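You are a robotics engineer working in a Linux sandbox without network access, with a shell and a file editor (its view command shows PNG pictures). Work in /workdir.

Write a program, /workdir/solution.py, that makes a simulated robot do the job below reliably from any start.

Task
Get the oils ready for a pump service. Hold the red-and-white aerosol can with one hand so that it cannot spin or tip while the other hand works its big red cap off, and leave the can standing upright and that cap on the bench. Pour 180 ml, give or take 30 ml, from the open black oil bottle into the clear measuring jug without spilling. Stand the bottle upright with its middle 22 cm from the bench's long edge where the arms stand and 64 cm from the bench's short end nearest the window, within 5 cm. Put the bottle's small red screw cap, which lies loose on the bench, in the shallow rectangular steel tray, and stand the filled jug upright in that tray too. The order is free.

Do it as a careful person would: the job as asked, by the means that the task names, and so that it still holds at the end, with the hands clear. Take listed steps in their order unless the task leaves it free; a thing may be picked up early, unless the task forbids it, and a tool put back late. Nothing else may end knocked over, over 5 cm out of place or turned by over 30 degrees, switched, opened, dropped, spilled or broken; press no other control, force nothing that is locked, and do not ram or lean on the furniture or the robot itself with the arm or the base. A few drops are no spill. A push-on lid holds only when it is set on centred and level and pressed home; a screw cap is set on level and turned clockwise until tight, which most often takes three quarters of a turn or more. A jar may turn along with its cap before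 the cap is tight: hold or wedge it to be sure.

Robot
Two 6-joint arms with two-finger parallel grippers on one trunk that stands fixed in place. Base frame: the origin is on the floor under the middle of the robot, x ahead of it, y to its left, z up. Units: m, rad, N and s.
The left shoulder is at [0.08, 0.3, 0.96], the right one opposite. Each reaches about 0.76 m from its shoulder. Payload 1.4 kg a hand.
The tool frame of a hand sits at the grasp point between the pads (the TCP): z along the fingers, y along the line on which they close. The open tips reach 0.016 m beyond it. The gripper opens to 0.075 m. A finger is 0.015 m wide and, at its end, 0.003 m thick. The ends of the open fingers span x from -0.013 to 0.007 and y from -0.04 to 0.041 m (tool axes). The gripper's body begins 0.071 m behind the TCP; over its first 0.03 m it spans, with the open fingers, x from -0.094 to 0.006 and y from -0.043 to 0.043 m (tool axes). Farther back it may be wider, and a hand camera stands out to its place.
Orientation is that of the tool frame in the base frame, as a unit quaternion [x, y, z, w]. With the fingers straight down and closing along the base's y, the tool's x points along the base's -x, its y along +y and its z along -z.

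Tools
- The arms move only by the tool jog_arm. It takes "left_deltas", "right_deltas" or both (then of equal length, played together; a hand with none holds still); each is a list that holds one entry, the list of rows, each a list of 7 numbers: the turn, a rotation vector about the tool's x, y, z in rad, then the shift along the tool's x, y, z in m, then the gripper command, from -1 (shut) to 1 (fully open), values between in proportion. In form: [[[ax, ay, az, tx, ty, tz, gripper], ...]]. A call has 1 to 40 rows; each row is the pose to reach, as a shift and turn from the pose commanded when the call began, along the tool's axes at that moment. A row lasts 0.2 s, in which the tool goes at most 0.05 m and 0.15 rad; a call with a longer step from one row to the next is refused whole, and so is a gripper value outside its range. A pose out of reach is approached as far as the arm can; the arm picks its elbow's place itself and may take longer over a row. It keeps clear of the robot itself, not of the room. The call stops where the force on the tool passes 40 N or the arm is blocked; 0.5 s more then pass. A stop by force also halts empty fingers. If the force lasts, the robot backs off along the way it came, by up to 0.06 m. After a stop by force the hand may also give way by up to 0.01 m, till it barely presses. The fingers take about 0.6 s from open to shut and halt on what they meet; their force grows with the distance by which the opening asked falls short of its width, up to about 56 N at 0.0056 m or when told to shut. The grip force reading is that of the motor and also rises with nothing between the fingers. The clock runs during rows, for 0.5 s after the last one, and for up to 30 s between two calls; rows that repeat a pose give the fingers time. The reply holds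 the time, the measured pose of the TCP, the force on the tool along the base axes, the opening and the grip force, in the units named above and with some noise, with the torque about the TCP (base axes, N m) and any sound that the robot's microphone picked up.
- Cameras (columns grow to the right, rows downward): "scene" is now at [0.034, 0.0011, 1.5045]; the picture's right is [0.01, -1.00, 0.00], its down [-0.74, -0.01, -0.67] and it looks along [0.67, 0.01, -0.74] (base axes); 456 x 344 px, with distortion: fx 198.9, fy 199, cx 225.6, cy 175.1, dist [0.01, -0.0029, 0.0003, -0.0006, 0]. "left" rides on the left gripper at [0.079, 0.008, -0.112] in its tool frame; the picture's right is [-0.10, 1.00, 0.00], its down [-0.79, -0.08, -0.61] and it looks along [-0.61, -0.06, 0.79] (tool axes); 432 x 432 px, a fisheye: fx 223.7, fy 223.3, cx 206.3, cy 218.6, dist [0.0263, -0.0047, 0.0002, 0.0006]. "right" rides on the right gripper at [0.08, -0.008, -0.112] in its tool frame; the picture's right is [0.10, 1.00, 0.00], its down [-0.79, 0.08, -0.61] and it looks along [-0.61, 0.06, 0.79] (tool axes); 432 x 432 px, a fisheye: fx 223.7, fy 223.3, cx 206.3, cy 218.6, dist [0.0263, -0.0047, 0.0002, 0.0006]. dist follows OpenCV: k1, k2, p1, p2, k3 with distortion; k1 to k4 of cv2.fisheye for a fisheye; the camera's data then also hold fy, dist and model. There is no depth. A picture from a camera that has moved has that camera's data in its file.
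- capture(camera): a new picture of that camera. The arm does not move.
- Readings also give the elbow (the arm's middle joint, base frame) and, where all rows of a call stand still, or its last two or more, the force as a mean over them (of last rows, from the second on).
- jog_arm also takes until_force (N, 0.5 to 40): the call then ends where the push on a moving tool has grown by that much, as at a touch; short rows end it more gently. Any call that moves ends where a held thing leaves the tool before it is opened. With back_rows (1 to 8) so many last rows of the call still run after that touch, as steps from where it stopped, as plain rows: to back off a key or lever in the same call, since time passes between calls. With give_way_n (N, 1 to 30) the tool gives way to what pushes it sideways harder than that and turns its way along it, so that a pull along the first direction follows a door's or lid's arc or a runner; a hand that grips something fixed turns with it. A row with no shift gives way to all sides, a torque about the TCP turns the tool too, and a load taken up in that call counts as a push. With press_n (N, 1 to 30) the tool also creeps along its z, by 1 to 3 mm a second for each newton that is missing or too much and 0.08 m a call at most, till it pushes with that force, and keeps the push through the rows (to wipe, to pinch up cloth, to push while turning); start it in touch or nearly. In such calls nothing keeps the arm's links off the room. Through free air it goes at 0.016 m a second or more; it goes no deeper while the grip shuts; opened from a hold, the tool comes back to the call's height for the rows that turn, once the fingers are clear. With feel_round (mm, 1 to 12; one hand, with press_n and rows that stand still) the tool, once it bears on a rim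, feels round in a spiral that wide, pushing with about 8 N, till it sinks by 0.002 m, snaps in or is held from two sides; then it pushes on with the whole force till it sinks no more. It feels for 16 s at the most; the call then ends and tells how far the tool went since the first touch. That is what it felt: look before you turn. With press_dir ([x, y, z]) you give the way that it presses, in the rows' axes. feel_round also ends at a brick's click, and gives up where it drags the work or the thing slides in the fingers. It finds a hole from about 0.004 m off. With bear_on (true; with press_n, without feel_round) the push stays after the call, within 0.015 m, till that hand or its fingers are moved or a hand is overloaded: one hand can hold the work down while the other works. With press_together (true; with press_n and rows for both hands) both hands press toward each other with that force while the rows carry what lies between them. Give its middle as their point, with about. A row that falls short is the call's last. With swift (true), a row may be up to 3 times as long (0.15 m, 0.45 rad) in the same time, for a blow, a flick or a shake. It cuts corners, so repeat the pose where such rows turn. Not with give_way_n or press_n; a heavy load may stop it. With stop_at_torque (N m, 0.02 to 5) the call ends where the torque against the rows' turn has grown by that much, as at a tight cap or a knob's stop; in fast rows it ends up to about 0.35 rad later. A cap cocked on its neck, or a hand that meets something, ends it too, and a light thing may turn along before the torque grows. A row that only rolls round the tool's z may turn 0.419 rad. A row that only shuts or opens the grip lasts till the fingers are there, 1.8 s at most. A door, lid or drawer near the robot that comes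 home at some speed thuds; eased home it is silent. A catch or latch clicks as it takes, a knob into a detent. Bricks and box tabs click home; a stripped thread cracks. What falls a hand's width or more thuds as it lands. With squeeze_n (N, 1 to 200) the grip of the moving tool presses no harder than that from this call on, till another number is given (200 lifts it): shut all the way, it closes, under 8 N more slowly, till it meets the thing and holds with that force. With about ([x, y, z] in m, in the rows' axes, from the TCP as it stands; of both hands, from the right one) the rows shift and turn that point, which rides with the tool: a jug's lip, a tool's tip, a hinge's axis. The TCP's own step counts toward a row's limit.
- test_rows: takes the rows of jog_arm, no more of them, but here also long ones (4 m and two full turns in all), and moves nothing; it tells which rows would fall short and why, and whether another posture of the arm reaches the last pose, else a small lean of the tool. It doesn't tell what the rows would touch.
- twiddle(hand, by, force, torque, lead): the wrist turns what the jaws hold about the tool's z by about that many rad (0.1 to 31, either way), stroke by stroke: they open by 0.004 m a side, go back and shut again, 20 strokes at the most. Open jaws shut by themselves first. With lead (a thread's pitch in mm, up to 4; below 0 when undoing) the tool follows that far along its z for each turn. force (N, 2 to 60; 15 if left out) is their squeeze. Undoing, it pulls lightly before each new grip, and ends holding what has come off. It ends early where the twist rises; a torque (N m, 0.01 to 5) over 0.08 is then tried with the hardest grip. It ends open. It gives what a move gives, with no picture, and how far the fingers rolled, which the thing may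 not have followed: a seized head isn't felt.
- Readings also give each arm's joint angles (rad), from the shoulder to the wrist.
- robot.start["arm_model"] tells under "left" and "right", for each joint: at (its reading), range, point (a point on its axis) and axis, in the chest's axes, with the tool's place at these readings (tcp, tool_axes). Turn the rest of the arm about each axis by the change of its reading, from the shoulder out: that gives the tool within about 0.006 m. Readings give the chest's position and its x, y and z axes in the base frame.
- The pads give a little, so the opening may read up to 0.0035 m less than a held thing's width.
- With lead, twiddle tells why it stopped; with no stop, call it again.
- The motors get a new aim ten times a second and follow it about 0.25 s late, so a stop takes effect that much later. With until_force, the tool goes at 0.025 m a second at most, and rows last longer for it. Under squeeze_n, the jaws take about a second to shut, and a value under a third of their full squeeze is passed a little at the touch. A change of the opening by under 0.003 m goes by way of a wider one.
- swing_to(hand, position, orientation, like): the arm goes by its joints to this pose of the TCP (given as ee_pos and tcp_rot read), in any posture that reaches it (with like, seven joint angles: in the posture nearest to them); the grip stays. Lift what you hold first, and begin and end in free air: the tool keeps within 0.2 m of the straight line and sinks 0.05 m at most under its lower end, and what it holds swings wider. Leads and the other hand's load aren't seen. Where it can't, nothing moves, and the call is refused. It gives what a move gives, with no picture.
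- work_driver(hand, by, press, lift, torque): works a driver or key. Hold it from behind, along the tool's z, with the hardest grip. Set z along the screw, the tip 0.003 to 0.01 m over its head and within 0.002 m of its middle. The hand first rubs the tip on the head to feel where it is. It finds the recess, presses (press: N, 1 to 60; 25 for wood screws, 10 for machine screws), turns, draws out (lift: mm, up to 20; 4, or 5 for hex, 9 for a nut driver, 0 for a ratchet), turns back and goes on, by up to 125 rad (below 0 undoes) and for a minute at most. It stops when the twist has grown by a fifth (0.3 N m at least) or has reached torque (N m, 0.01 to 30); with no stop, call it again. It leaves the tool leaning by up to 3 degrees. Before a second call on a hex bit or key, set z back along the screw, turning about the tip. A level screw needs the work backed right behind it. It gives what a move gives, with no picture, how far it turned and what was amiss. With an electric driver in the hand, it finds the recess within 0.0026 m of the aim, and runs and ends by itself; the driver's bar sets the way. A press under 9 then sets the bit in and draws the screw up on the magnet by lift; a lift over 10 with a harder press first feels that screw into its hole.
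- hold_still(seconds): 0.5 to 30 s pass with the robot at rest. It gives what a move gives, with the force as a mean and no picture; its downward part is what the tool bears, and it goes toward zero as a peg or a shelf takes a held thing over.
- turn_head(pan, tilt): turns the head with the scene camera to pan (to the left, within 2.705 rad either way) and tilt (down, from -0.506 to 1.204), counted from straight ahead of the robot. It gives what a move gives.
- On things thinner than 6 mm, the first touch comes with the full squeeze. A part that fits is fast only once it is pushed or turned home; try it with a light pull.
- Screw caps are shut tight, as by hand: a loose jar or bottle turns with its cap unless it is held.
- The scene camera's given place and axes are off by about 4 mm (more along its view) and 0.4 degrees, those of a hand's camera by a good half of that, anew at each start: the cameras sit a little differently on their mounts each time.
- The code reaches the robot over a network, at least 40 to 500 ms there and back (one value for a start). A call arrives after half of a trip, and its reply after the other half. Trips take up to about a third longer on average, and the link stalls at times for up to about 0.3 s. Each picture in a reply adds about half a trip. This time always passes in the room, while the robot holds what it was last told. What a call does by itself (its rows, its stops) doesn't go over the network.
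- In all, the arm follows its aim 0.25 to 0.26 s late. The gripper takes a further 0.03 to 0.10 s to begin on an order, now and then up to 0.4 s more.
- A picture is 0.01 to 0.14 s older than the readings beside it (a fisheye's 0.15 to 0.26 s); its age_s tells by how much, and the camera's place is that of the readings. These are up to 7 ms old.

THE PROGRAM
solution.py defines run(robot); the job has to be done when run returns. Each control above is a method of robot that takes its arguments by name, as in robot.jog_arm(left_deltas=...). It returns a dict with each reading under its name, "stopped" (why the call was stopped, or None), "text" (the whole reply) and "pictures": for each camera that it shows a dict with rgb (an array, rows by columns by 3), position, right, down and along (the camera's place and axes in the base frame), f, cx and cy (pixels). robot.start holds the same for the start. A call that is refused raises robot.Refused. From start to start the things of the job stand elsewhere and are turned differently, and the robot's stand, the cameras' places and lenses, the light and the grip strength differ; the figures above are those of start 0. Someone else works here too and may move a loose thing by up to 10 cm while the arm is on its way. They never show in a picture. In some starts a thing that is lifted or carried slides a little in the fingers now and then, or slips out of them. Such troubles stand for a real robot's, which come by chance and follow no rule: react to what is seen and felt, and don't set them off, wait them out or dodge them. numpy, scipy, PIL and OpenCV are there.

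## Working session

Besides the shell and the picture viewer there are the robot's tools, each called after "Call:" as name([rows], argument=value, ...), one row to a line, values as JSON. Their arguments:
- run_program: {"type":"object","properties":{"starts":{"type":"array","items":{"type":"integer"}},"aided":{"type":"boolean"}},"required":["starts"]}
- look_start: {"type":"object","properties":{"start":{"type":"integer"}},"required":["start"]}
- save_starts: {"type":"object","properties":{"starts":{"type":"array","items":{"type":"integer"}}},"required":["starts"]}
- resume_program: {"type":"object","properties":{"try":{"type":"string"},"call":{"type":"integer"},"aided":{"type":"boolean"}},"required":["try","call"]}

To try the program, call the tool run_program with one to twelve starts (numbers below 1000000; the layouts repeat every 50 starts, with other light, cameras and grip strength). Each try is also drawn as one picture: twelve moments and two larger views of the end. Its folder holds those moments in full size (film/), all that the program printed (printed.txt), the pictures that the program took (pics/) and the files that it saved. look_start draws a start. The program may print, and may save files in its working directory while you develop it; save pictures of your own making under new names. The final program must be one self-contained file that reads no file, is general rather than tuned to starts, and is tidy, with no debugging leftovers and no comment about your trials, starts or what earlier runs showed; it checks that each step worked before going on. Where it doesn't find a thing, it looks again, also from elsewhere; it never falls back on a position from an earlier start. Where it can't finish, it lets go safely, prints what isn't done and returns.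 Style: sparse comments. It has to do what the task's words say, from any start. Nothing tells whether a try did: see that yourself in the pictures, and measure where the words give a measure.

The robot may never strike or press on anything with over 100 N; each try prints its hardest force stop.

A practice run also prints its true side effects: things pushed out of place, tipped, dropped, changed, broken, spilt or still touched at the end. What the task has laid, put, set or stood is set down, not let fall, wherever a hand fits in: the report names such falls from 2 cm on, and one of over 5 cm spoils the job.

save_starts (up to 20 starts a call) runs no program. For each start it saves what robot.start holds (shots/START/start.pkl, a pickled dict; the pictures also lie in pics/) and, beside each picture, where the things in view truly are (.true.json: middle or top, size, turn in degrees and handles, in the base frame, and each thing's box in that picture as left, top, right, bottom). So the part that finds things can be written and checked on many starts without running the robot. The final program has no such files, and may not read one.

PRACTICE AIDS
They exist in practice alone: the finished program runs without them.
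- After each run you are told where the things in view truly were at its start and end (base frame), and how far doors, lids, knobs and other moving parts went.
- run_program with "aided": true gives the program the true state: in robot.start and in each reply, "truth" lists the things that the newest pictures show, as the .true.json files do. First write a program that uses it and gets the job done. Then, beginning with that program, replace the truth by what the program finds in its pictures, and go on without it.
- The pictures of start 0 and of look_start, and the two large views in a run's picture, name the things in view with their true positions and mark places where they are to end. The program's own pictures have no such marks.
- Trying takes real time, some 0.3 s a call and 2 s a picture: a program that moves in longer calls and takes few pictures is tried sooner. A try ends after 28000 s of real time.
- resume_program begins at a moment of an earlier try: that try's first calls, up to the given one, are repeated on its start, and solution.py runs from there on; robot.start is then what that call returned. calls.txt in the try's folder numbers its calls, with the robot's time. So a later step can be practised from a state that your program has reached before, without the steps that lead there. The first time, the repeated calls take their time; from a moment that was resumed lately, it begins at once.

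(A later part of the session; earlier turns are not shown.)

```bash
cd /workdir/dev/src; cat d_plan.py e_camera.py f_reg.py
```

```text
# ---------------------------------------------------------------- planning

class Space:
    """What an arm has to keep clear of."""

    def __init__(self, things, other_arm=None):
        self.things, self.other_arm = things, other_arm

    def gap(self, centres, radii):
        gaps = [(thing.gap(centres) - radii).min(-1) for thing in self.things] + [np.ones(centres.shape[:-2])]
        if self.other_arm is not None:
            points, sizes = self.other_arm
            for group in (sizes == 0, sizes > 0):
                distance, nearest = cKDTree(points[group]).query(centres, distance_upper_bound=0.15)
                gaps.append((distance - np.r_[sizes[group], 0][nearest] - radii).min(-1) - 0.008)
        return np.min(gaps, 0)

    def rate(self, side, paths, hand, enough=0.04):
        """For each path of tool poses: its clearance, with a little added for joints far from their ends."""
        q = ik(side, paths)
        free = slack(q).min(-1)
        score = np.full(len(paths), -1.)
        for part in np.array_split(np.flatnonzero(free > 0.04), 1 + q.size // 3000):
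            if len(part):
                gap = self.gap(*arm_balls(side, q[part], hand)).min(-1)
                score[part] = np.minimum(gap, enough) + 0.04 * (np.minimum(free[part], 0.3) - 0.3)
        return score

    def route(self, side, start, goal, hand, level, margin=0.035):
        """Tool poses from start to goal, straight if level is set, else by the joints."""
        def leg(a, b):
            if level:
                return line(a, b)
            qa, qb = ik(side, a), ik(side, b)
            n = int(max(np.abs(qb - qa).sum() / 0.13, np.abs(qb - qa)[:3].max() / 0.06)) + 1
            return fk(side, qa + np.outer(np.arange(1, n + 1) / n, qb - qa))

        def room(poses):
            q = ik(side, poses)
            centres, radii = arm_balls(side, q, hand)
            gap = np.minimum(self.gap(centres, radii), (centres[..., 2] - radii).min(-1) - BENCH_Z)
            return np.where(slack(q) > -0.03, gap, -1)

        def detours():
            yield []
            for z in np.arange(0.84, 1.26, 0.04):
                yield [moved(T, (z - T[2, 3]) * UP) for T in (start, goal) if T[2, 3] < z - 0.01]
            rng, whole = np.random.default_rng(0), offset(start, goal)
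            for spread in np.linspace(0.3, 1.3, 150):
                yield [moved(nudged(start, whole * (t + spread * rng.uniform(-0.3, 0.3))), spread * rng.uniform([-0.15, -0.15, 0], [0.12, 0.15, 0.3])) for t in (0, 1)]

        ends = np.array([start, goal])
        at_ends, best = room(ends), (-1, None)
        for vias in detours():
            if vias and (room(np.array(vias)) < 0).any():
                continue
            stops = [start, *vias, goal]
            legs = [leg(a, b) for a, b in zip(stops, stops[1:])]
            path = np.concatenate(legs)
            away = np.linalg.norm(path[:, None, :3, 3] - ends[:, :3, 3], axis=-1)
            short = (room(path) - np.minimum((at_ends - 0.003 + 0.2 * away).min(-1), margin)).min()
            if short > best[0]:
                best = short, legs
            if short >= 0:
                break
        if best[0] < -0.4 * margin:
            raise Trouble('no free way for the arm')
        return best[1]


# ---------------------------------------------------------------- cameras

def blur(image, sigma):
    return cv2.GaussianBlur(image, (0, 0), sigma)


def masked_blur(image, mask, sigma):
    return blur(image * mask, sigma) / (blur(mask, sigma) + 1e-4)


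def sample(image, uv, mode=cv2.INTER_LINEAR):
    flat = np.asarray(uv, np.float32).reshape(-1, 2)
    rows = np.resize(flat, (len(flat) // 1024 + 1, 1024, 2))
    values = cv2.remap(image, rows, None, mode, borderMode=cv2.BORDER_REPLICATE).reshape((-1,) + image.shape[2:])
    return values[:len(flat)].reshape(uv.shape[:-1] + image.shape[2:])


class View:
    """A picture with its lens. read is the camera's pose as reported, T the corrected one."""

    def __init__(self, picture):
        self.rgb = picture['rgb'].astype(np.float32)
        u, _, vt = np.linalg.svd(np.array([picture['right'], picture['down'], picture['along']], float).T)
        self.read = self.T = pose(picture['position'], u @ vt)
        self.f = np.float32([picture['f'], picture.get('fy', picture['f'])])
        self.c = np.float32([picture['cx'], picture['cy']])
        self.k = np.float32(picture['dist'])
        self.fisheye = picture['model'] == 'fisheye'
        lit = np.ones(self.rgb.shape[:2], bool)
        self.free = lit.astype(np.float32)
        if self.fisheye:
            lit = np.linalg.norm(self.pixels - self.c, axis=-1) < 1.07 * self.f[0]
        self.free = np.pad(lit[2:-2, 2:-2], 2).astype(np.float32)

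    @property
    def eye(self):
        return self.T[:3, 3]

    @property
    def pixels(self):
        return np.stack(np.meshgrid(*map(np.arange, self.free.shape[::-1])), -1)

    def stretch(self, a):
        k = self.k
        return 1 + a * (k[0] + a * (k[1] + a * (k[2] + a * k[3] if self.fisheye else k[4])))

    def project(self, points, T=None):
        T = self.T if T is None else T
        return self.lens((points - T[:3, 3]) @ T[:3, :3])

    def lens(self, X):
        r = np.hypot(X[..., 0], X[..., 1]) + 1e-12
        angle = np.arctan2(r, X[..., 2])
        if not self.fisheye:
            angle = np.tan(np.minimum(angle, 1.15))
        return X[..., :2] * (angle * self.stretch(angle ** 2) / r)[..., None] * self.f + self.c

    def rays(self, uv):
        """Unit directions in the camera's axes."""
        m = (uv - self.c) / self.f
        angle = r = np.hypot(m[..., 0], m[..., 1]) + 1e-12
        for _ in range(5):
            angle = r / self.stretch(angle ** 2)
        if not self.fisheye:
            angle = np.arctan(angle)
        return np.concatenate([m * (np.sin(angle) / r)[..., None], np.cos(angle)[..., None]], -1)

    def inside(self, points):
        return sample(self.free, self.project(points)) > 0.99


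    def without(self, solids):
        """The free part of the picture, less what these convex clouds of points cover."""
        free = self.free.copy()
        for points in solids:
            local = (points - self.eye) @ self.T[:3, :3]
            local = local[local[:, 2] > 0.01]
            if len(local) > 2:
                hull = cv2.convexHull(np.float32(local[:, :2] / local[:, 2:]))[:, 0]
                rim = np.linspace(hull, np.roll(hull, -1, 0), 8, axis=1).reshape(-1, 2)
                corners = np.rint(self.lens(np.c_[rim, np.ones(len(rim))])).astype(np.int32)
                cv2.fillPoly(free, [corners], 0)
                cv2.polylines(free, [corners], True, 0, 9 if self.fisheye else 4)
        return free

# ---------------------------------------------------------------- calibration on the bench's texture

RES = 0.0025
PLANE = np.stack(np.meshgrid(np.arange(0.15, 1.2, RES), np.arange(-1.05, 0.9, RES), [BENCH_Z], indexing='ij'), -1)[:, :, 0]


def log_grey(rgb):
    return np.log(rgb.mean(-1) + 8)


def texture(image, ok, fine, wide):
    mask = ok.astype(np.float32)
    detail = masked_blur(image, mask, fine) - masked_blur(image, mask, wide)
    return mask * detail / np.sqrt(masked_blur(detail ** 2, mask, wide) + 0.015 ** 2)


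def align_roughly(view, bench, known, reach=14, half=11):
    """Turns a hand camera's pose until patches of its picture match the map of the bench."""
    h, w = view.free.shape
    uv = view.pixels[::2, ::2] + 0.5
    local = view.rays(uv)
    rays = local @ view.T[:3, :3].T
    hits = view.eye + rays * ((BENCH_Z - view.eye[2]) / np.minimum(rays[..., 2:], -1e-3))
    cells = ((hits - PLANE[0, 0]) / RES)[..., [1, 0]]
    ok = (sample(known.astype(np.float32), cells) > 0.9) & (rays[..., 2] < -0.15)
    free = view.free[::2, ::2] > 0
    expected = texture(sample(blur(bench, 1), cells), ok, 0.8, 4)
    seen = np.pad(texture(cv2.resize(log_grey(view.rgb), (w // 2, h // 2), interpolation=cv2.INTER_AREA), free, 0.8, 4), reach)
    matches, at = [], []
    for i, j in itertools.product(range(half, h // 2 - half, 10), range(half, w // 2 - half, 10)):
        patch = np.s_[i - half:i + half + 1, j - half:j + half + 1]
        if ok[patch].mean() > 0.6 and free[patch].mean() > 0.5:
            match = cv2.matchTemplate(seen[i - half:i + half + 1 + 2 * reach, j - half:j + half + 1 + 2 * reach], expected[patch], cv2.TM_CCORR)
            matches.append(cv2.dilate(np.maximum(match, 0) ** 2, np.ones((3, 3))))
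            at.append((i, j))
    if len(at) < 4:
        return view.T
    rows, columns = np.array(at).T
    steps = np.radians(np.arange(-10, 10.1, 0.67))
    turns = grid(steps, steps, steps[::2])
    turns = rot(turns[np.linalg.norm(turns, axis=1) < 0.18])
    shift = np.rint((view.project(local[rows, columns] @ turns, np.eye(4)) - uv[rows, columns]) / 2).astype(int) + reach
    within = np.clip(shift, 0, 2 * reach)
    score = (np.array(matches)[np.arange(len(at)), within[..., 1], within[..., 0]] * (within == shift).all(-1)).sum(1)
    return view.T @ pose([0, 0, 0], turns[score.argmax()])


def align(view, T, bench, known, scene_eye):
    """The hand camera's pose that best matches the map, its information, and how it hangs on the scene camera's pose."""
    def usable(points, T):
        near = np.linalg.norm((points - T[:3, 3])[..., :2], axis=-1) < 4.5 * (T[2, 3] - BENCH_Z)
        return near & (sample(view.free, view.project(points, T)) > 0.99)

    rows, columns = np.nonzero(known[::4, ::4] & usable(PLANE[::4, ::4], T))
    if len(rows) < 50:
        return None
    box = np.s_[max(4 * rows.min() - 8, 0):4 * rows.max() + 8, max(4 * columns.min() - 8, 0):4 * columns.max() + 8]
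    points, grey = PLANE[box], blur(log_grey(view.rgb), 0.6)
    prior = np.diag([0.008 ** -2] * 3 + [0.06 ** -2] * 3)

    def jacobian(slope, rays):
        g = np.c_[slope, -(slope * rays[:, :2]).sum(1) / rays[:, 2]]
        return np.hstack([g, np.cross(rays, g)])

    for fine, wide in [(3.5, 12)] * 4 + [(2, 7)] * 4 + [(1.3, 5)] * 4:
        ok = known[box] & usable(points, T)
        a, b = texture(bench[box], ok, 0.8 * fine, wide), texture(sample(grey, view.project(points, T)), ok, fine, wide)
        match = blur(a * b, 2 * wide) / np.sqrt(blur(a * a, 2 * wide) * blur(b * b, 2 * wide) + 1e-4)
        weight = np.clip(match, 0.05, 0.9) ** 2
        weight = weight / (1 - weight) * cv2.erode(ok.astype(np.uint8), np.ones((5, 5)))
        use = weight > 0.02
        if use.sum() < 100:
            return None
        slope, rays, residual = np.stack(np.gradient((a + b) / 2, RES), -1)[use], points[use] - T[:3, 3], (b - a)[use]
        far = ((rays ** 2).sum(1) / rays[:, 2] / 0.5) ** 2
        J = jacobian(slope, rays)
        weighted = J.T * (weight[use] / (1 + (residual / 0.7) ** 2) / (1 + far) / (30 * fine ** 2))
        information = weighted @ J
        T = nudged(T, np.linalg.solve(information + prior, 1.3 * weighted @ residual - prior @ offset(view.T, T)))
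    if (match[ok] > 0.6).mean() < 0.25:
        return None
    return T, information, np.linalg.solve(information + 0.01 * prior, weighted @ jacobian(slope, points[use] - scene_eye))


class Calibration:
    """Each arm's joint offsets and each camera's mounting error, fitted to aligned hand pictures."""
    SIGMA = np.r_[np.tile(np.r_[0.02, 0.02, 0.03, 0.05, 0.03, 0.04, [0.002] * 3, [0.003] * 3], 2), [0.002] * 3, [0.002] * 3]
    NOISE = np.diag([0.0015 ** 2] * 3 + [0.004 ** 2] * 3)

    def __init__(self):
        self.x, self.looks = np.zeros(30), []

    def offsets(self, side):
        return self.x[12 * SIDES.index(side):][:6]

    def count(self, side):
        return sum(look[0] == side for look in self.looks)

    def correct(self, side, q, T):
        return fk(side, q + self.offsets(side)) @ np.linalg.inv(fk(side, q)) @ T

    def hand_camera(self, side, q, T):
        mount = self.x[12 * SIDES.index(side) + 6:][:6]
        return self.correct(side, q, T) @ pose(mount[:3], rot(mount[3:]))

    def scene_camera(self, T):
        return T @ pose(self.x[24:27], rot(self.x[27:]))

    def add(self, side, q, read, found, information, coupling):
        weight = np.linalg.inv(np.linalg.inv(information + np.eye(6)) + self.NOISE)
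        self.looks.append((side, q, read, found, weight, coupling, self.x[24:].copy()))
        for _ in range(4):
            normal, pull = np.diag(self.SIGMA ** -2), -self.x / self.SIGMA ** 2
            for side, q, read, found, weight, coupling, scene_then in self.looks:
                T = self.hand_camera(side, q, read)
                places, axes, _ = chain(side, q + self.offsets(side))
                J, k = np.zeros((6, 30)), 12 * SIDES.index(side)
                J[:, k:k + 6] = np.vstack([np.cross(axes, T[:3, 3] - places).T, axes.T])
                J[:, k + 6:k + 12] = np.kron(np.eye(2), T[:3, :3])
                J[:, 24:] = -coupling
                residual = offset(T, found) + coupling @ (self.x[24:] - scene_then)
                weight = weight / (1 + residual @ weight @ residual / 40)
                normal += J.T @ weight @ J
                pull += J.T @ weight @ residual
            self.x = self.x + np.linalg.solve(normal, pull)
```

```bash
cd /workdir/dev/src; cat f_see.py g_gauge.py h_arm.py
```

```text
# ---------------------------------------------------------------- recognising things by their outlines

def redness(view):
    r, g, b = np.moveaxis(np.log(view.rgb + 8), -1, 0)
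    return np.clip((r - g - 0.6 * np.abs(g - b) - 0.15) / 0.6, 0, 1)


def darkness(view):
    return np.clip((5.2 - np.log(view.rgb.max(-1) + 8)) / 1.3, 0, 1)


def brightness(view):
    return np.log(view.rgb.mean(-1) + 8)


def against_clutter(view, image, floor, share):
    """The fine detail of an image, and a scale that grows where there is much of it."""
    detail = image - masked_blur(image, view.free, 4)
    return detail, np.sqrt(floor ** 2 + share * blur(detail ** 2, 5))


def sheen(view):
    return np.divide(*against_clutter(view, brightness(view), 0.04, 4))


def pinkness(view):
    r, g, b = np.moveaxis(np.log(view.rgb + 8), -1, 0)
    return np.divide(*against_clutter(view, r - g - 0.5 * (g - b), 0.015, 2))


def greenness(view):
    """The green tint that is left once the picture's colour cast is taken out."""
    r, g, b = np.moveaxis(np.log(view.rgb + 8), -1, 0)
    green, terms = g - (r + b) / 2, np.stack([np.ones_like(g), r - b, (r - b) ** 2, g], -1)
    use = lit = (view.free > 0) & (g > 4) & (g < 5.4)
    for _ in range(3):
        tint = np.clip(green - terms @ np.linalg.lstsq(terms[use], green[use], rcond=None)[0], -0.06, 0.06)
        use = lit & (np.abs(tint) < 0.03)
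    return tint / against_clutter(view, blur(tint, 1), 0.01, 3)[1]


def oiliness(view):
    r, g, b = np.moveaxis(np.log(view.rgb + 8), -1, 0)
    yellow = g - b - 1.3 * np.abs(r - g - 0.3 * (g - b))
    return np.clip((yellow - np.median(yellow[view.free > 0])) / 0.5, 0, 1)


@dataclass
class Cue:
    """Short pieces of line on a thing along which a channel of the picture steps (an outline) or stands out (a stripe)."""
    channel: object
    contrast: float
    weight: float
    points: np.ndarray
    steps: np.ndarray
    breadth: np.ndarray
    faces: np.ndarray = None


def pieces(starts, edges, step=0.012):
    counts = np.ceil(np.linalg.norm(edges, axis=1) / step).astype(int)
    k = np.repeat(np.arange(len(edges)), counts)
    part = np.concatenate([np.arange(n) + 0.5 for n in counts])
    steps = edges[k] / counts[k, None]
    return k, starts[k] + part[:, None] * steps, steps


def outline(channel, contrast, weight, sections):
    """The outline of a solid made of stacked sections: its edges between a face toward the eye and one away."""
    rings = np.array([section(*s) for s in sections])
    along, up = np.roll(rings, -1, 1) - rings, np.diff(rings, axis=0)
    sides = np.cross(along[:-1] + along[1:], up + np.roll(up, -1, 1))
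    sides /= np.linalg.norm(sides, axis=-1, keepdims=True)
    faces = np.concatenate([0 * sides[:1] - UP, sides, 0 * sides[:1] + UP])
    starts, edges, one, other = (np.concatenate(parts).reshape(-1, 3) for parts in (
        (rings, rings[:-1]), (along, up), (faces[:-1], sides), (faces[1:], np.roll(sides, 1, 1))))
    k, points, steps = pieces(starts, edges)
    return Cue(channel, contrast, weight, points, steps, 1e-6 * (one + other)[k], np.array([one[k], other[k]]))


def stripe(channel, contrast, weight, curves, outward=0., upward=0.):
    curves = np.asarray(curves)
    _, points, steps = pieces(curves[:, :-1].reshape(-1, 3), np.diff(curves, axis=1).reshape(-1, 3))
    return Cue(channel, contrast, weight, points, steps, outward * heading(bearing(points)) + upward * UP)


def loop(*shape):
    ring = section(*shape)
    return [np.vstack([ring, ring[:1]])]


def round_sections(*radii_and_heights):
    return [(0, 0, r, z) for r, z in radii_and_heights]


def oil_sections(depth):
    return round_sections((JUG_INNER, JUG_FLOOR), (JUG_INNER + JUG_TAPER * depth, JUG_FLOOR + depth))


def cap_cue(foot):
    return outline(redness, 1, 1, round_sections((0.0325, foot), (0.0325, foot + 0.042), (0.029, foot + BIG_CAP_H)))


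MARKS = [(JUG_INNER + JUG_TAPER * z) * heading(np.linspace(-1.62, -1.32, 5)) + z * UP for z in (0.038, 0.068, 0.096, 0.122)]
JUG_CUES = [stripe(sheen, 0.6, 0.3, loop(0, 0, 0.044, 0.003, 40), outward=0.004),
            outline(greenness, 0.7, 0.22, round_sections((0.049, 0), (0.06, JUG_H))),
            stripe(sheen, 0.5, 0.12, loop(0, 0, 0.058, JUG_H, 48)),
            stripe(brightness, 0.06, 0.13, loop(0, 0, 0.044, 0.003, 40), outward=0.004),
            outline(sheen, -0.5, 0.08, round_sections((0.045, 0.01), (0.055, 0.14))),
            stripe(pinkness, 0.8, 0.12, MARKS, upward=0.002),
            stripe(greenness, 0.7, 0.03, [[(0.093, 0, 0.04), (0.091, 0, 0.125)]], outward=0.004)]
CUES = {
    'can': [cap_cue(BIG_CAP_FOOT)],
    'big cap': [cap_cue(0)],
    'small cap': [outline(redness, 1, 1, round_sections((0.0196, 0), (0.0196, 0.0195), (0.018, 0.022)))],
    'bottle': [outline(darkness, 0.7, 1, [(0.037, 0.006, 0.019, 0), (0.0393, 0.008, 0.019, 0.006), (0.0393, 0.008, 0.019, 0.1525), (0.027, 0.005, 0.019, 0.167),
                                          (0.0075, 0.002, 0.019, 0.186), (0, 0, 0.0165, 0.198), (0, 0, 0.0165, 0.2115)])],
    'jug': JUG_CUES,
    'tray': [stripe(brightness, -0.25, 0.7, loop(TRAY_X - 0.007, TRAY_Y - 0.007, 0.008, 0.011), upward=0.009),
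             stripe(brightness, 0.2, 0.3, loop(TRAY_X - 0.007, TRAY_Y - 0.007, 0.008, TRAY_H))],
}


class Sight:
    """A view with the parts left out that other things may cover."""

    def __init__(self, view, covers=()):
        self.view, self.free, self.maps = view, view.without(covers), {}

    def channel(self, function, sigma):
        if (function, sigma) not in self.maps:
            image = masked_blur(function(self.view).astype(np.float32), self.free, sigma)
            self.maps[function, sigma] = np.where(self.free > 0, image, np.nan)
        return self.maps[function, sigma]

    def evidence(self, cue, frames, spread):
        """For each frame, the share of the cue that is borne out, and the share that is in view."""
        view, local = self.view, (np.linalg.inv(frames) @ self.view.T).astype(np.float32)
        eyes = local[:, :3, 3]
        chosen = np.ones((len(frames), len(cue.points)), bool)
        if cue.faces is not None:
            chosen = np.not_equal(*(eyes @ face.T > (face * cue.points).sum(1) for face in cue.faces))
        i, k = np.nonzero(chosen)
        ray = cue.points.astype(np.float32)[k] - eyes[i]
        across = np.cross(cue.steps.astype(np.float32)[k], ray)
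        size, distance = np.sqrt(dot(across, across)) + 1e-12, np.sqrt(dot(ray, ray))
        pixels = max(1., round(2 * spread * view.f[0] / np.linalg.norm(eyes, axis=1).mean()) / 2)
        lean = dot(across, cue.breadth.astype(np.float32)[k]) / size
        reach = np.abs(lean) + distance * (pixels * (1 if cue.faces is not None else 2) / view.f[0])
        across *= (np.copysign(reach, lean) / size)[:, None]
        ray, across = (np.einsum('nj,nji->ni', v, local[i, :3, :3]) for v in (ray, across))
        image = self.channel(cue.channel, 0.7 * pixels)
        inner, outer = (sample(image, view.lens(ray + sign * across)) for sign in (-1, 1))
        response = inner - outer if cue.faces is not None else sample(image, view.lens(ray)) - (inner + outer) / 2
        length, seen = size / distance ** 2, np.isfinite(response)
        total = np.bincount(i, length, len(frames)) + 1e-9
        return np.array([np.bincount(i[seen], share, len(frames)) / total for share in (length[seen] * np.tanh(response[seen] / cue.contrast), length[seen])])


def match(cues, sights, frames, spread):
    """How well things at these frames fit the pictures, and how much of them is in view."""
    parts = np.array_split(frames, 1 + len(frames) // 1500)
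    return np.hstack([sum(cue.weight * sight.evidence(cue, part, spread) for cue in cues for sight in sights) for part in parts]) / len(sights)


def climb(merit, start, sigma, spread):
    """Cross-entropy search, which sharpens the pictures as it closes in."""
    rng, x, scatter = np.random.default_rng(0), np.array(start, float), np.diag(np.square(sigma))
    for sharp in np.geomspace(spread, 0.0007, 8).tolist() + [0.0007] * 3:
        trials = rng.multivariate_normal(x, scatter, 100)
        best = trials[np.argsort(-merit(trials, sharp))[:12]]
        scatter, x = 0.25 * scatter + 0.75 * (best - x).T @ (best - x) / 12, best.mean(0)
    return x


def standing(x):
    return pose(x[..., :3], turn(2, x[..., 3]))


@dataclass
class Find:
    thing: Thing
    score: float
    share: float

    @property
    def quality(self):
        return self.score / max(self.share, 0.4)


def refine(thing, sights, spread=0.004, lift=0.):
    """The best fit near a thing's place; lift is how far its height may be off."""
    cues, start = CUES[thing.kind], np.r_[thing.at, thing.yaw]

    def merit(x, sharp):
        return match(cues, sights, standing(x), sharp)[0] - 0.004 * ((x[:, 2] - start[2]) / (lift + 1e-6)) ** 2

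    x = climb(merit, start, [spread, spread, lift, 25 * spread * (thing.kind in YAWS)], spread)
    return Find(Thing(thing.kind, x[:3], x[3]), *match(cues, sights, standing(x[None]), 0.001)[:, 0])


YAWS = {'bottle': AZIMUTHS[:24:4], 'tray': AZIMUTHS[:24:2], 'jug': AZIMUTHS}


def search(kind, sights, places, spread, count=3):
    """The best fits of a kind of thing among places on the bench, best first."""
    cues, finds = CUES[kind], []
    yaws = YAWS[kind] if kind in ('bottle', 'tray') else [0.]
    trials = np.c_[np.repeat(places, len(yaws), 0), np.tile(yaws, len(places))]
    score = match(cues[:3] if kind == 'jug' else cues[:1], sights, standing(trials), spread)[0]
    for _ in range(count):
        x = trials[score.argmax()]
        score[np.linalg.norm(trials[:, :3] - x[:3], axis=1) < 0.025] = -1
        if kind == 'jug':
            x[:3] = climb(lambda t, sharp: match(cues[:5], sights, standing(t), sharp)[0], x, [spread, spread, 0, 0], spread)[:3]
            x[3] = AZIMUTHS[match(cues[5:], sights, pose(x[:3], turn(2, AZIMUTHS)), 0.002)[0].argmax()]
        finds.append(refine(Thing(kind, x[:3], x[3]), sights, 0.002 if kind == 'jug' else spread))
    return sorted(finds, key=lambda find: -find.score)

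# ---------------------------------------------------------------- the oil's level

def millilitres(depth):
    low, high = JUG_INNER, JUG_INNER + JUG_TAPER * depth
    return 1e6 * np.pi * depth * (low * low + low * high + high * high) / 3


def yellowness(rgb):
    logs = np.log(rgb + 8)
    return (logs[..., 0] + logs[..., 1]) / 2 - logs[..., 2]


class Gauge:
    """Measures the oil in the jug by comparing pictures with one of the empty jug from the same place."""

    def __init__(self, empty, at):
        self.view, self.at = empty, at + JUG_FLOOR * UP
        self.empty = yellowness(empty.rgb)

    def read(self, view):
        oil = yellowness(view.rgb) - self.empty
        facing = bearing(view.eye - self.at)
        heights = np.arange(-0.02, 0.075, 0.0005)
        u = heading(facing + np.linspace(-0.7, 0.7, 21))
        def profile(u):
            return np.median(sample(oil, view.project(self.at + (JUG_INNER + JUG_TAPER * heights[:, None, None]) * u + heights[:, None, None] * UP)), 1)
        near, far = profile(u), profile(-u)
        if near.max() < 0.15:
            return 0.
        foot = heights[np.argmax(near > 0.5 * near.max())]
        surface = np.flatnonzero(far > 0.06)
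        if not len(surface): return 0.
        top = surface[-1]
        top = np.flatnonzero(far > 0.5 * far[max(top - 12, 0)])[-1]
        note('gauge', foot, heights[top])  #D
        return millilitres(max(heights[top] - np.clip(foot, -.003, .003), 0))


# ---------------------------------------------------------------- arm control

class Arm:
    """Drives one soft arm to true poses, allowing for its joint offsets, friction and load."""
    STICK = np.array([0.003, 0.01, 0.006, 0.006, 0.005, 0.004])

    def __init__(self, job, side):
        self.job, self.side = job, side
        self.opening, self.load = OPEN, 0.
        self.held, self.hold = None, np.eye(4)
        self.resync()

    def resync(self):
        self.command, self.aim = self.read, self.pose
        self.trim, self.drag = np.zeros(6), np.zeros(6)

    @property
    def read(self):
        return pose(self.job.now[self.side + '_ee_pos'], Rotation.from_quat(self.job.now[self.side + '_tcp_rot']).as_matrix())

    @property
    def q(self):
        raw, mirror = self.job.now[self.side + '_joint angles'], -1 if self.side == 'left' else 1
        return np.array([mirror * raw[0], raw[1], raw[3], raw[4], mirror * (raw[5] - np.pi / 2), mirror * raw[6]])

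    @property
    def pose(self):
        return self.job.calibration.correct(self.side, self.q, self.read)

    @property
    def width(self):
        return self.job.now[self.side + '_grip_width']

    def hand(self):
        if self.held is None:
            return hand_balls(self.opening)
        points = apply(self.hold, skin(self.held.kind))
        return np.vstack([hand_balls(self.width), np.c_[points, np.zeros(len(points))]])

    def balls(self):
        return arm_balls(self.side, ik(self.side, self.pose), self.hand())

    def play(self, path, load=None, **options):
        """Follows true poses, one a row, while the load that is allowed for goes over to the given one."""
        side, q = self.side, ik(self.side, path)
        loads = np.linspace(self.load, self.load if load is None else load, len(path) + 1)[1:]
        centre = apply(path @ self.hold, 0.07 * UP[None])[:, 0]
        motors = q - self.job.calibration.offsets(side) - loads[:, None] * sag(side, q, centre) + self.trim
        for motor, step in zip(motors, np.diff(q, axis=0, prepend=ik(side, self.aim)[None])):
            self.drag = np.clip(self.drag + step, -np.maximum(self.STICK, -self.drag), np.maximum(self.STICK, self.drag))
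            motor += self.drag
        commands = [self.command, *fk(side, np.clip(motors, LOW, HIGH))]
        commands = np.concatenate([line(a, b, 0.048, 0.145) for a, b in zip(commands, commands[1:])])
        self.aim, self.load = path[-1], loads[-1]
        grip = 2 * self.opening / OPEN - 1
        for part in np.array_split(commands, 1 + (len(commands) - 1) // 40):
            local = np.linalg.inv(self.command) @ part
            rows = np.c_[rotvec(local[:, :3, :3]), local[:, :3, 3], np.full(len(part), grip)]
            self.job.now = self.job.robot.jog_arm(**{self.side + '_deltas': [rows.tolist()]}, **options)
            self.command = part[-1]
            note_move(self, part)  #D
            if self.job.now['stopped']:
                self.resync()
                raise Trouble(f"the {side} arm was stopped: {self.job.now['stopped']}")

    def follow(self, legs):
        """Eases along each leg in turn."""
        path, last = [], self.aim
        for leg in legs:
            first, final = line(last, leg[0], 0.012, 0.04), line(leg[-2] if len(leg) > 1 else last, leg[-1], 0.008, 0.03)
            path += [final] if len(leg) == 1 else [first, leg[1:-1], final]
            last = leg[-1]
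        self.play(np.concatenate(path))

    def slide(self, goal, step=0.008, **options):
        self.play(line(self.aim, goal, step, 0.04), **options)

    def wait(self, rows=2, **options):
        self.play(np.array([self.aim] * rows), **options)

    def settle(self, tolerance=0.0015, tries=3):
        for _ in range(tries):
            error = offset(self.pose, self.aim)
            if np.linalg.norm(error[:3]) < tolerance and np.linalg.norm(error[3:]) < 10 * tolerance:
                break
            self.trim = self.trim + ik(self.side, self.aim) - ik(self.side, self.pose)
            self.wait()

    def jaws(self, opening):
        if opening != self.opening:
            self.opening = opening
            self.wait(4)
```

```bash
cd /workdir/dev/src; cat j_job.py
```

```text
# ---------------------------------------------------------------- the job

WEIGHT = {'can': 3.4, 'open can': 3.3, 'bottle': 4.6, 'jug': 3.0, 'small cap': 0., 'big cap': 0.}
TARGET_ML, ML_WEIGHT = 180, 0.0086


class Job:
    def __init__(self, robot):
        self.robot, self.now = robot, robot.start
        self.calibration = Calibration()
        self.arms = {side: Arm(self, side) for side in SIDES}
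        self.things, self.clutter = {}, []
        self.poured = 0.

    # ------------------------------------------------------------ moving about

    def other(self, arm):
        return self.arms[SIDES[arm.side == 'left']]

    def space(self, arm, without=None):
        things = [thing for name, thing in self.things.items() if name != without and all(thing is not a.held for a in self.arms.values())]
        return Space(things + self.clutter, self.other(arm).balls())

    def travel(self, arm, goal, margin=0.035):
        arm.follow(self.space(arm).route(arm.side, arm.aim, goal, arm.hand(), arm.held is not None, margin))

    def park(self, arm):
        rest = fk(arm.side, [1.1 if arm.side == 'left' else -1.1, -0.3, 1.7, 0.9, 0, 0])
        if np.abs(offset(arm.aim, rest)).max() > 0.05:
            arm.trim = np.zeros(6)
            self.travel(arm, rest)

    def rise(self, arm):
        q = ik(arm.side, arm.aim)
        arm.follow([fk(arm.side, q - np.outer(np.linspace(0.05, 0.75, 13), np.eye(6)[1]))])
        self.park(arm)

    def vantages(self, arm, point, azimuths, ranges, elevations, steeper=0.2):
        """Hand poses whose camera sees a point a little below the fingertips, and how good each is."""
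        azimuth, distance, elevation = grid(azimuths, ranges, elevations).T
        eyes = point - distance[:, None] * aimed(azimuth, elevation)[..., 2]
        R = aimed(azimuth, elevation + steeper)
        poses = pose(eyes - R @ CAMERA_ON_HAND, R)
        space = self.space(arm)
        score = space.rate(arm.side, poses[:, None], arm.hand(), 0.05)
        sight = eyes[:, None] + (point - eyes)[:, None] * np.linspace(0, 0.9, 12)[:, None]
        others = Space([thing for thing in space.things if apart(thing.at, point) > 0.02 and thing.kind not in ('tray', 'clutter')])
        return poses, np.where(score > 0.01, score - 0.5 * np.maximum(0.05 - others.gap(sight, 0), 0), -1)

    def overlook(self, arm, point, azimuth, elevation=0.7, distance=0.27):
        azimuths = azimuth + np.linspace(-1.2, 1.2, 13)
        ranges, elevations = [0.27, 0.32, 0.38], [0.5, 0.65, 0.8, 0.95]
        poses, score = self.vantages(arm, point, azimuths, ranges, elevations)
        score -= np.abs(grid(azimuths, ranges, elevations) - [azimuth, distance, elevation]) @ [0.015, 0.05, 0.02]
        if score.max() < -0.5:
            raise Trouble('no place to look from')
        note('overlook', grid(azimuths, ranges, elevations)[score.argmax()], score.max())  #D
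        self.travel(arm, poses[score.argmax()])

    # ------------------------------------------------------------ picking up and setting down

    def grip_scores(self, arm, name, grips, frame):
        grasps, ways = frame @ grips.poses, grips.ways @ frame[:3, :3].T
        paths = np.stack([moved(grasps, -back * ways) for back in (1, 0.5, 0)] + [moved(grasps, 0.04 * UP)], 1)
        return self.space(arm, name).rate(arm.side, paths, hand_balls(grips.opening)) + grips.merit

    def choose_grip(self, name, grips, sides, need, usable=None):
        """The best arm and grip with enough clearance; usable tells how well one serves what follows."""
        scores = np.array([self.grip_scores(self.arms[side], name, grips, self.things[name].frame) - 0.01 * i for i, side in enumerate(sides)])
        best = need, None
        for i, k in np.array(np.unravel_index(np.argsort(-scores, None), scores.shape)).T:
            if scores[i, k] <= best[0]:
                break
            score = min(scores[i, k], usable(self.arms[sides[i]], k)) if usable else scores[i, k]
            if score > best[0]:
                best = score, (self.arms[sides[i]], k)
        note('grip', name, best[0], best[1] and (best[1][0].side, best[1][1]))  #D
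        return best[1]

    def pick(self, name, grips, sides, need, usable=None):
        for _ in range(4):
            choice = self.choose_grip(name, grips, sides, need, usable)
            if choice is None:
                raise Trouble(f'no room to take the {name}')
            arm, k = choice
            self.park(self.other(arm))
            if self.reach(arm, name, grips, k):
                self.close(arm, name, grips, k)
                return arm
        raise Trouble(f'the {name} is not where it was seen')

    def reach(self, arm, name, grips, k):
        """Brings the open fingers round a thing; gives up as soon as something is found to have moved."""
        thing = self.things[name]

        def stage(back):
            return moved(thing.frame @ grips.poses[k], -back * thing.frame[:3, :3] @ grips.ways[k])

        arm.opening = grips.opening
        self.overlook(arm, thing.at + 0.5 * BLOCKS[thing.kind][:, 6].max() * UP, bearing(stage(0)[:3, 2]))
        if self.review(arm):
            return False
        self.travel(arm, stage(1))
        for back in (0.45, 0):
            arm.settle()
            if not self.confirm(arm, name):
                self.withdraw(arm, stage(1))
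                return False
            arm.slide(stage(back))
        arm.settle(0.003, 1)
        return True

    def withdraw(self, arm, goal):
        arm.slide(goal, 0.012)

    def close(self, arm, name, grips, k):
        thing = self.things[name]
        arm.way = grips.ways[k] @ grips.poses[k, :3, :3]
        arm.clearance = grips.opening
        arm.jaws(0.)
        if abs(arm.width - grips.width) > 0.005:
            self.let_go(arm)
            raise Trouble(f'the fingers missed the {name}')
        nominal = np.linalg.inv(grips.poses[k])
        slip = (np.linalg.inv(arm.pose) @ thing.frame - nominal)[:3, 3] * [1, 0, 1]
        arm.held, arm.hold = thing, moved(nominal, slip)
        arm.aim = thing.frame @ np.linalg.inv(arm.hold)
        arm.slide(moved(arm.aim, 0.01 * UP), 0.002, load=self.weight(thing))
        arm.slide(moved(arm.aim, 0.02 * UP))
        arm.settle(0.004, 2)
        self.snap(arm, 'lifted')  #D

    def weight(self, thing):
        return WEIGHT[thing.kind] - (thing.kind == 'bottle') * ML_WEIGHT * self.poured

    def let_go(self, arm):
        arm.held = None
        arm.jaws(arm.clearance)
        self.snap(arm, 'released')  #D
        self.withdraw(arm, moved(arm.aim, -arm.aim[:3, :3] @ arm.way))
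        arm.trim = np.zeros(6)

    def place_scores(self, arm, name, frames, hold, way, opening):
        tools = frames @ np.linalg.inv(hold)
        ways = tools[:, :3, :3] @ way
        space, points = self.space(arm, name), skin(self.things[name].kind)
        paths = np.stack([moved(tools, -back * ways) for back in (1, 0.5, 0)] + [moved(tools, 0.04 * UP)], 1)
        score = space.rate(arm.side, paths, hand_balls(opening))
        some = score > -0.02
        score[some] = np.minimum(score[some], 0.16 * score[some].clip(0) + space.gap(apply(frames[some], points), 0))
        return score

    def place(self, arm, name, options):
        """Sets the held thing down on the best of the frames that options gives, with their merits."""
        thing = arm.held
        for look_again in (True, False):
            frames, merit = options()
            score = self.place_scores(arm, name, frames, arm.hold, arm.way, arm.clearance) + merit
            note('place', name, score.max(), frames[score.argmax(), :3, 3])  #D
            if score.max() < -0.02:
                raise Trouble(f'no room to set the {name} down')
            frame = frames[score.argmax()]
            tool = frame @ np.linalg.inv(arm.hold)
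            self.travel(arm, moved(tool, 0.04 * UP))
            arm.settle(0.002)
            if not (look_again and self.review(arm)):
                break
        arm.slide(moved(tool, 0.012 * UP))
        arm.settle(0.002, 2)
        self.set_down(arm, tool)
        thing.at, thing.yaw = frame[:3, 3].copy(), bearing(frame[:3, 0])
        self.let_go(arm)

    def set_down(self, arm, tool):
        arm.slide(moved(tool, -0.003 * UP), 0.004)
        arm.wait(3, load=0.)
        self.snap(arm, 'down')  #D

    # ------------------------------------------------------------ the can

    def spots(self, centre, radii):
        offsets = np.vstack([[0, 0, 0]] + [r * heading(AZIMUTHS[::4]) for r in radii])
        return centre + offsets, np.linalg.norm(offsets, axis=1)

    def frames(self, spots, merit, yaws):
        return pose(spots[:, None], turn(2, yaws)).reshape(-1, 4, 4), np.repeat(merit, len(yaws))

    def can_places(self):
        spots, distance = self.spots(self.can_home, [0.015, 0.03])
        crowding = np.maximum(0.13 - np.linalg.norm(spots - self.goal, axis=1), 0)
        frames, merit = self.frames(spots, -0.3 * distance - 0.6 * crowding, np.array([0, -0.2, 0.2]))
        return frames, merit - merit.max() - 0.02 * np.abs(bearing(frames[:, :3, 0]))

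    def big_cap_places(self):
        others = [thing for name, thing in self.things.items() if name != 'big cap']
        ys = [thing.at[1] for thing in others]
        spots = grid(self.edge + np.arange(0.06, 0.3, 0.03), np.arange(min(ys), max(ys) + 0.05, 0.03), [BENCH_Z])
        room = np.minimum(Space(others + self.clutter).gap(spots[:, None], CAN_R), np.linalg.norm(spots - self.goal, axis=1) - 0.13)
        room -= self.untidy(spots)
        best = np.argsort(-room)[:24]
        return self.frames(spots[best], 0.4 * (np.minimum(room[best], 0.1) - 0.1), AZIMUTHS[::2])

    def meeting(self, holder, puller, grasp):
        """Where the can is held up so that both hands reach it; grasp is the puller's pose on the can."""
        sign = 1 if holder.side == 'right' else -1
        x, y, z, azimuth, lean = grid(np.arange(0.26, 0.5, 0.04), [-0.14, -0.08, -0.02, 0.04], np.arange(0.87, 1.08, 0.04), np.arange(1.3, 2.05, 0.15), [0.15, 0.3, 0.45]).T
        frames = pose(np.c_[x, sign * y, z], turn(2, sign * azimuth) @ turn(1, lean) @ turn(2, -bearing(np.linalg.inv(holder.hold)[:3, 2])))
        held, pulls, axis = frames @ np.linalg.inv(holder.hold), frames @ grasp, frames[:, :3, 2]
        back = frames[:, :3, :3] @ heading(bearing(grasp[:3, 2]))
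        holds, pulls = np.stack([held, moved(held, -0.06 * axis)], 1), np.stack([moved(pulls, -0.09 * back), pulls, moved(pulls, 0.1 * axis)], 1)
        easy = (slack(ik(holder.side, holds)).min(1) > 0.15) & (slack(ik(puller.side, pulls)).min(1) > 0.15)
        space = Space(self.space(holder).things)
        score = np.minimum(space.rate(holder.side, holds[easy], holder.hand(), 0.05), space.rate(puller.side, pulls[easy], hand_balls(OPEN), 0.05))
        if score.max() < 0.01:
            raise Trouble('no room for both hands at the can')
        score -= (0.1 * np.maximum(self.edge + 0.04 - x, 0) + 0.02 * z + 0.005 * lean)[easy]
        note('meet', score.max(), frames[easy][score.argmax(), :3, 3], lean[easy][score.argmax()])  #D
        return held[easy][score.argmax()]

    def pull_cap(self, holder, puller):
        azimuth = bearing(np.linalg.inv(holder.hold)[:3, 2]) + np.pi
        grasp = pose((BIG_CAP_FOOT + 0.028) * UP - 0.007 * heading(azimuth), aimed(azimuth, 0.7))
        self.travel(holder, self.meeting(holder, puller, grasp))
        holder.settle(0.003)
        can = holder.pose @ holder.hold
        way, axis = 0.09 * can[:3, :3] @ heading(azimuth), can[:3, 2]
        puller.opening = OPEN
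        self.travel(puller, moved(can @ grasp, -way))
        for back in (0.5, 0):
            puller.settle()
            can = self.spot_cap(puller, can)
            puller.slide(moved(can @ grasp, -back * way))
        puller.settle(0.003, 1)
        self.snap(puller, 'at cap')  #D
        puller.way, puller.clearance = way @ puller.aim[:3, :3], OPEN
        puller.jaws(0.)
        if abs(puller.width - 2 * CAN_R) > 0.005:
            self.let_go(puller)
            raise Trouble('the fingers missed the big cap')

        def span():
            return (puller.pose - holder.pose)[:3, 3] @ axis

        before = span()
        for arm, pull in itertools.islice(itertools.cycle([(puller, 0.03), (holder, -0.022)]), 8):
            arm.slide(moved(arm.aim, pull * axis), 0.005)
            if span() - before > 0.065:
                break
        else:
            raise Trouble('the big cap did not come off')
        holder.held.kind = 'open can'
        puller.held = self.things['big cap'] = Thing('big cap', can[:3, 3])
        puller.hold = np.linalg.inv(moved(grasp, -BIG_CAP_FOOT * UP))
        puller.way = np.array([0.02, 0, -0.07]) @ aimed(0., 0.7)
        self.snap(puller, 'pulled')  #D
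        puller.slide(moved(puller.aim, -way), 0.015)

    def uncap(self, need):
        holder = self.pick('can', can_grips(), ('right', 'left'), need)
        self.can_home = holder.held.at.copy()
        puller = self.other(holder)
        self.pull_cap(holder, puller)
        self.park(puller)
        self.place(holder, 'can', self.can_places)
        self.park(holder)
        self.place(puller, 'big cap', self.big_cap_places)
        self.park(puller)

    # ------------------------------------------------------------ the bottle

    def bottle_places(self):
        spots, distance = self.spots(self.goal, [0.015, 0.028])
        return self.frames(spots, -0.45 * distance, AZIMUTHS)

    def turn_bottle(self, need):
        """Lifts the bottle by its neck and stands it where a hand can take it by its narrow side."""
        right, grips, necks = self.arms['right'], bottle_grips(), neck_grips()
        spots, distance = self.spots(self.things['bottle'].at, [0.04, 0.08])
        spots = np.vstack([spots, self.spots(self.goal, [0.04, 0.08])[0]])
        spots = spots[spots[:, 0] > self.edge + 0.08]
        frames, merit = self.frames(spots, -0.08 * np.linalg.norm(spots - self.things['bottle'].at, axis=1), AZIMUTHS[::2])
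        sides = replace(grips, poses=grips.poses[1:2], ways=grips.ways[1:2], merit=grips.merit[1:2])
        space = self.space(right, 'bottle')
        tools = frames @ sides.poses[0]
        paths = np.stack([moved(tools, -back * frames[:, :3, :3] @ sides.ways[0]) for back in (1, 0.5, 0)], 1)
        ease = np.minimum(space.rate('right', paths, hand_balls(OPEN)), space.gap(apply(frames, skin('bottle')), 0)) + merit
        best = np.argsort(-ease)[:40]
        frames = np.concatenate([frames[best], frames[best] @ pose([0, 0, 0], turn(2, np.pi))])
        merit = np.tile(ease[best] - 0.04, 2)

        def usable(arm, k):
            T = necks.poses[k]
            return (self.place_scores(arm, 'bottle', frames, np.linalg.inv(T), necks.ways[k] @ T[:3, :3], necks.opening) + merit).max() + 0.01

        arm = self.pick('bottle', necks, ('right',), need, usable)
        self.place(arm, 'bottle', lambda: (frames, merit))

    def take_bottle(self, need):
        if self.choose_grip('bottle', bottle_grips(), ('right',), need + 0.003) is None:
            self.turn_bottle(need)
        return self.pick('bottle', bottle_grips(), ('right',), need - 0.003)

    def pour_poses(self, arm, azimuth, sense, tilts):
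        """Tool poses that tip the held bottle over its broad side, with the mouth above the jug."""
        tool = np.linalg.inv(arm.hold)
        tool = pose([0, 0, 0], turn(2, -np.pi * (tool[0, 2] < 0))) @ tool
        across = sense * heading(azimuth + np.pi / 2)
        upright = np.cos(np.minimum(tilts, np.pi / 2))[:, None]
        mouth = self.things['jug'].at + (JUG_H + 0.075 + 0.1 * upright ** 2) * UP - (0.024 + 0.1 * np.maximum(1 - tilts[:, None] / 0.8, 0)) * across
        R = turn(2, azimuth) @ turn(0, -sense * tilts)
        return pose(mouth - R @ (MOUTH * UP), R) @ tool

    def plan_pour(self, arm, watcher):
        tilts = np.radians([0, 25, 50, 70, 90, 107])
        options = grid(AZIMUTHS - np.pi, [1, -1])
        paths = np.array([self.pour_poses(arm, azimuth, sense, tilts) for azimuth, sense in options])
        things = self.space(arm).things
        score = Space(things).rate(arm.side, paths, arm.hand(), 0.02)
        score += Space([thing for thing in things if thing.kind != 'jug']).rate(arm.side, paths, arm.hand(), 0.05)
        poses, sight = self.vantages(watcher, self.things['jug'].at + 0.02 * UP, AZIMUTHS, [0.28, 0.32], [0.36, 0.45], 0.33)
        sight -= np.tile([0, 0.004, 0.004, 0.008], len(AZIMUTHS))
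        good = np.argsort(-sight)[:40]
        poses, sight, best = poses[good], sight[good], (0, None)
        for k in np.argsort(-score):
            if score[k] + sight[0] <= best[0]:
                break
            centres, radii = arm_balls(arm.side, ik(arm.side, paths[k]), arm.hand())
            swept = Space([], (centres.reshape(-1, 3), np.tile(radii, len(tilts))))
            watch = np.minimum(sight, swept.rate(watcher.side, poses[:, None], watcher.hand(), 0.05))
            if min(score[k], watch.max()) > 0.005 and score[k] + watch.max() > best[0]:
                best = score[k] + watch.max(), (*options[k], poses[watch.argmax()])
        note('pour plan', best[0], best[1] and best[1][:2], best[1] and best[1][2][:3, 3], best[1] and bearing(best[1][2][:3, 2]))  #D
        if best[1] is None:
            raise Trouble('no room to pour')
        return best[1]

    def pour(self, arm):
        watcher = self.other(arm)
        watcher.opening = OPEN
        for _ in range(4):
            azimuth, sense, post = self.plan_pour(arm, watcher)
            jug = self.things['jug'].at
            self.overlook(watcher, jug + 0.07 * UP, bearing(post[:3, 2]))
            if self.review(watcher):
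                continue
            self.travel(watcher, post)
            self.travel(arm, self.pour_poses(arm, azimuth, sense, np.zeros(1))[0])
            if self.confirm(watcher, 'jug'):
                break
        else:
            raise Trouble('the jug is not where it was seen')

        def tip(start, end, step, **options):
            tilts = np.radians(np.linspace(start, end, 2 + int(abs(end - start) / step))[1:])
            arm.play(self.pour_poses(arm, azimuth, sense, tilts), **options)

        arm.settle(0.004, 2)
        tip(0, 55, 3)
        arm.settle(0.003, 2)
        tip(55, 76, 2)
        arm.settle(0.003, 2)
        gauge = Gauge(self.snap(watcher, 'empty'), self.things['jug'].at)
        tilt, rate, then = 76., 0., self.now['clock']
        while self.poured + 0.9 * rate < TARGET_ML - 3 and tilt < 112:
            step = 2. if self.poured < 3 else np.clip((9 - rate) / 6, 0, 1)
            tip(tilt, tilt + step, 1.1, load=self.weight(arm.held))
            tilt += step
            level = max(gauge.read(self.snap(watcher, 'pour')), self.poured)
            rate, then, self.poured = (level - self.poured) / (self.now['clock'] - then), self.now['clock'], level
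            note('pour', then, tilt, level, rate)  #D
        tip(tilt, 70, 5)
        tip(70, 0, 4)
        self.poured = gauge.read(self.snap(watcher, 'full'))
        note('poured', self.poured)  #D
        self.park(watcher)

    def fill_jug(self, need):
        arm = self.take_bottle(need)
        self.pour(arm)
        self.place(arm, 'bottle', self.bottle_places)
        self.park(arm)

    # ------------------------------------------------------------ the tray

    def tray_places(self, along, across):
        spots = apply(self.things['tray'].frame, grid([-along, along], across, [TRAY_FLOOR]))
        return self.frames(spots, np.zeros(len(spots)), AZIMUTHS)

    def stow(self, name, grips, places, need):
        def usable(arm, k):
            T = grips.poses[k]
            return self.place_scores(arm, name, places()[0], np.linalg.inv(T), grips.ways[k] @ T[:3, :3], grips.opening).max() + 0.025

        arm = self.pick(name, grips, ('left',), need, usable)
        self.place(arm, name, places)
        self.park(arm)

    def stow_cap(self, need):
        self.stow('small cap', small_cap_grips(), lambda: self.tray_places(0.056, [-0.02, 0, 0.02]), need)

    def stow_jug(self, need):
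        self.stow('jug', jug_grips(), lambda: self.tray_places(0.023, [0]), need)
```

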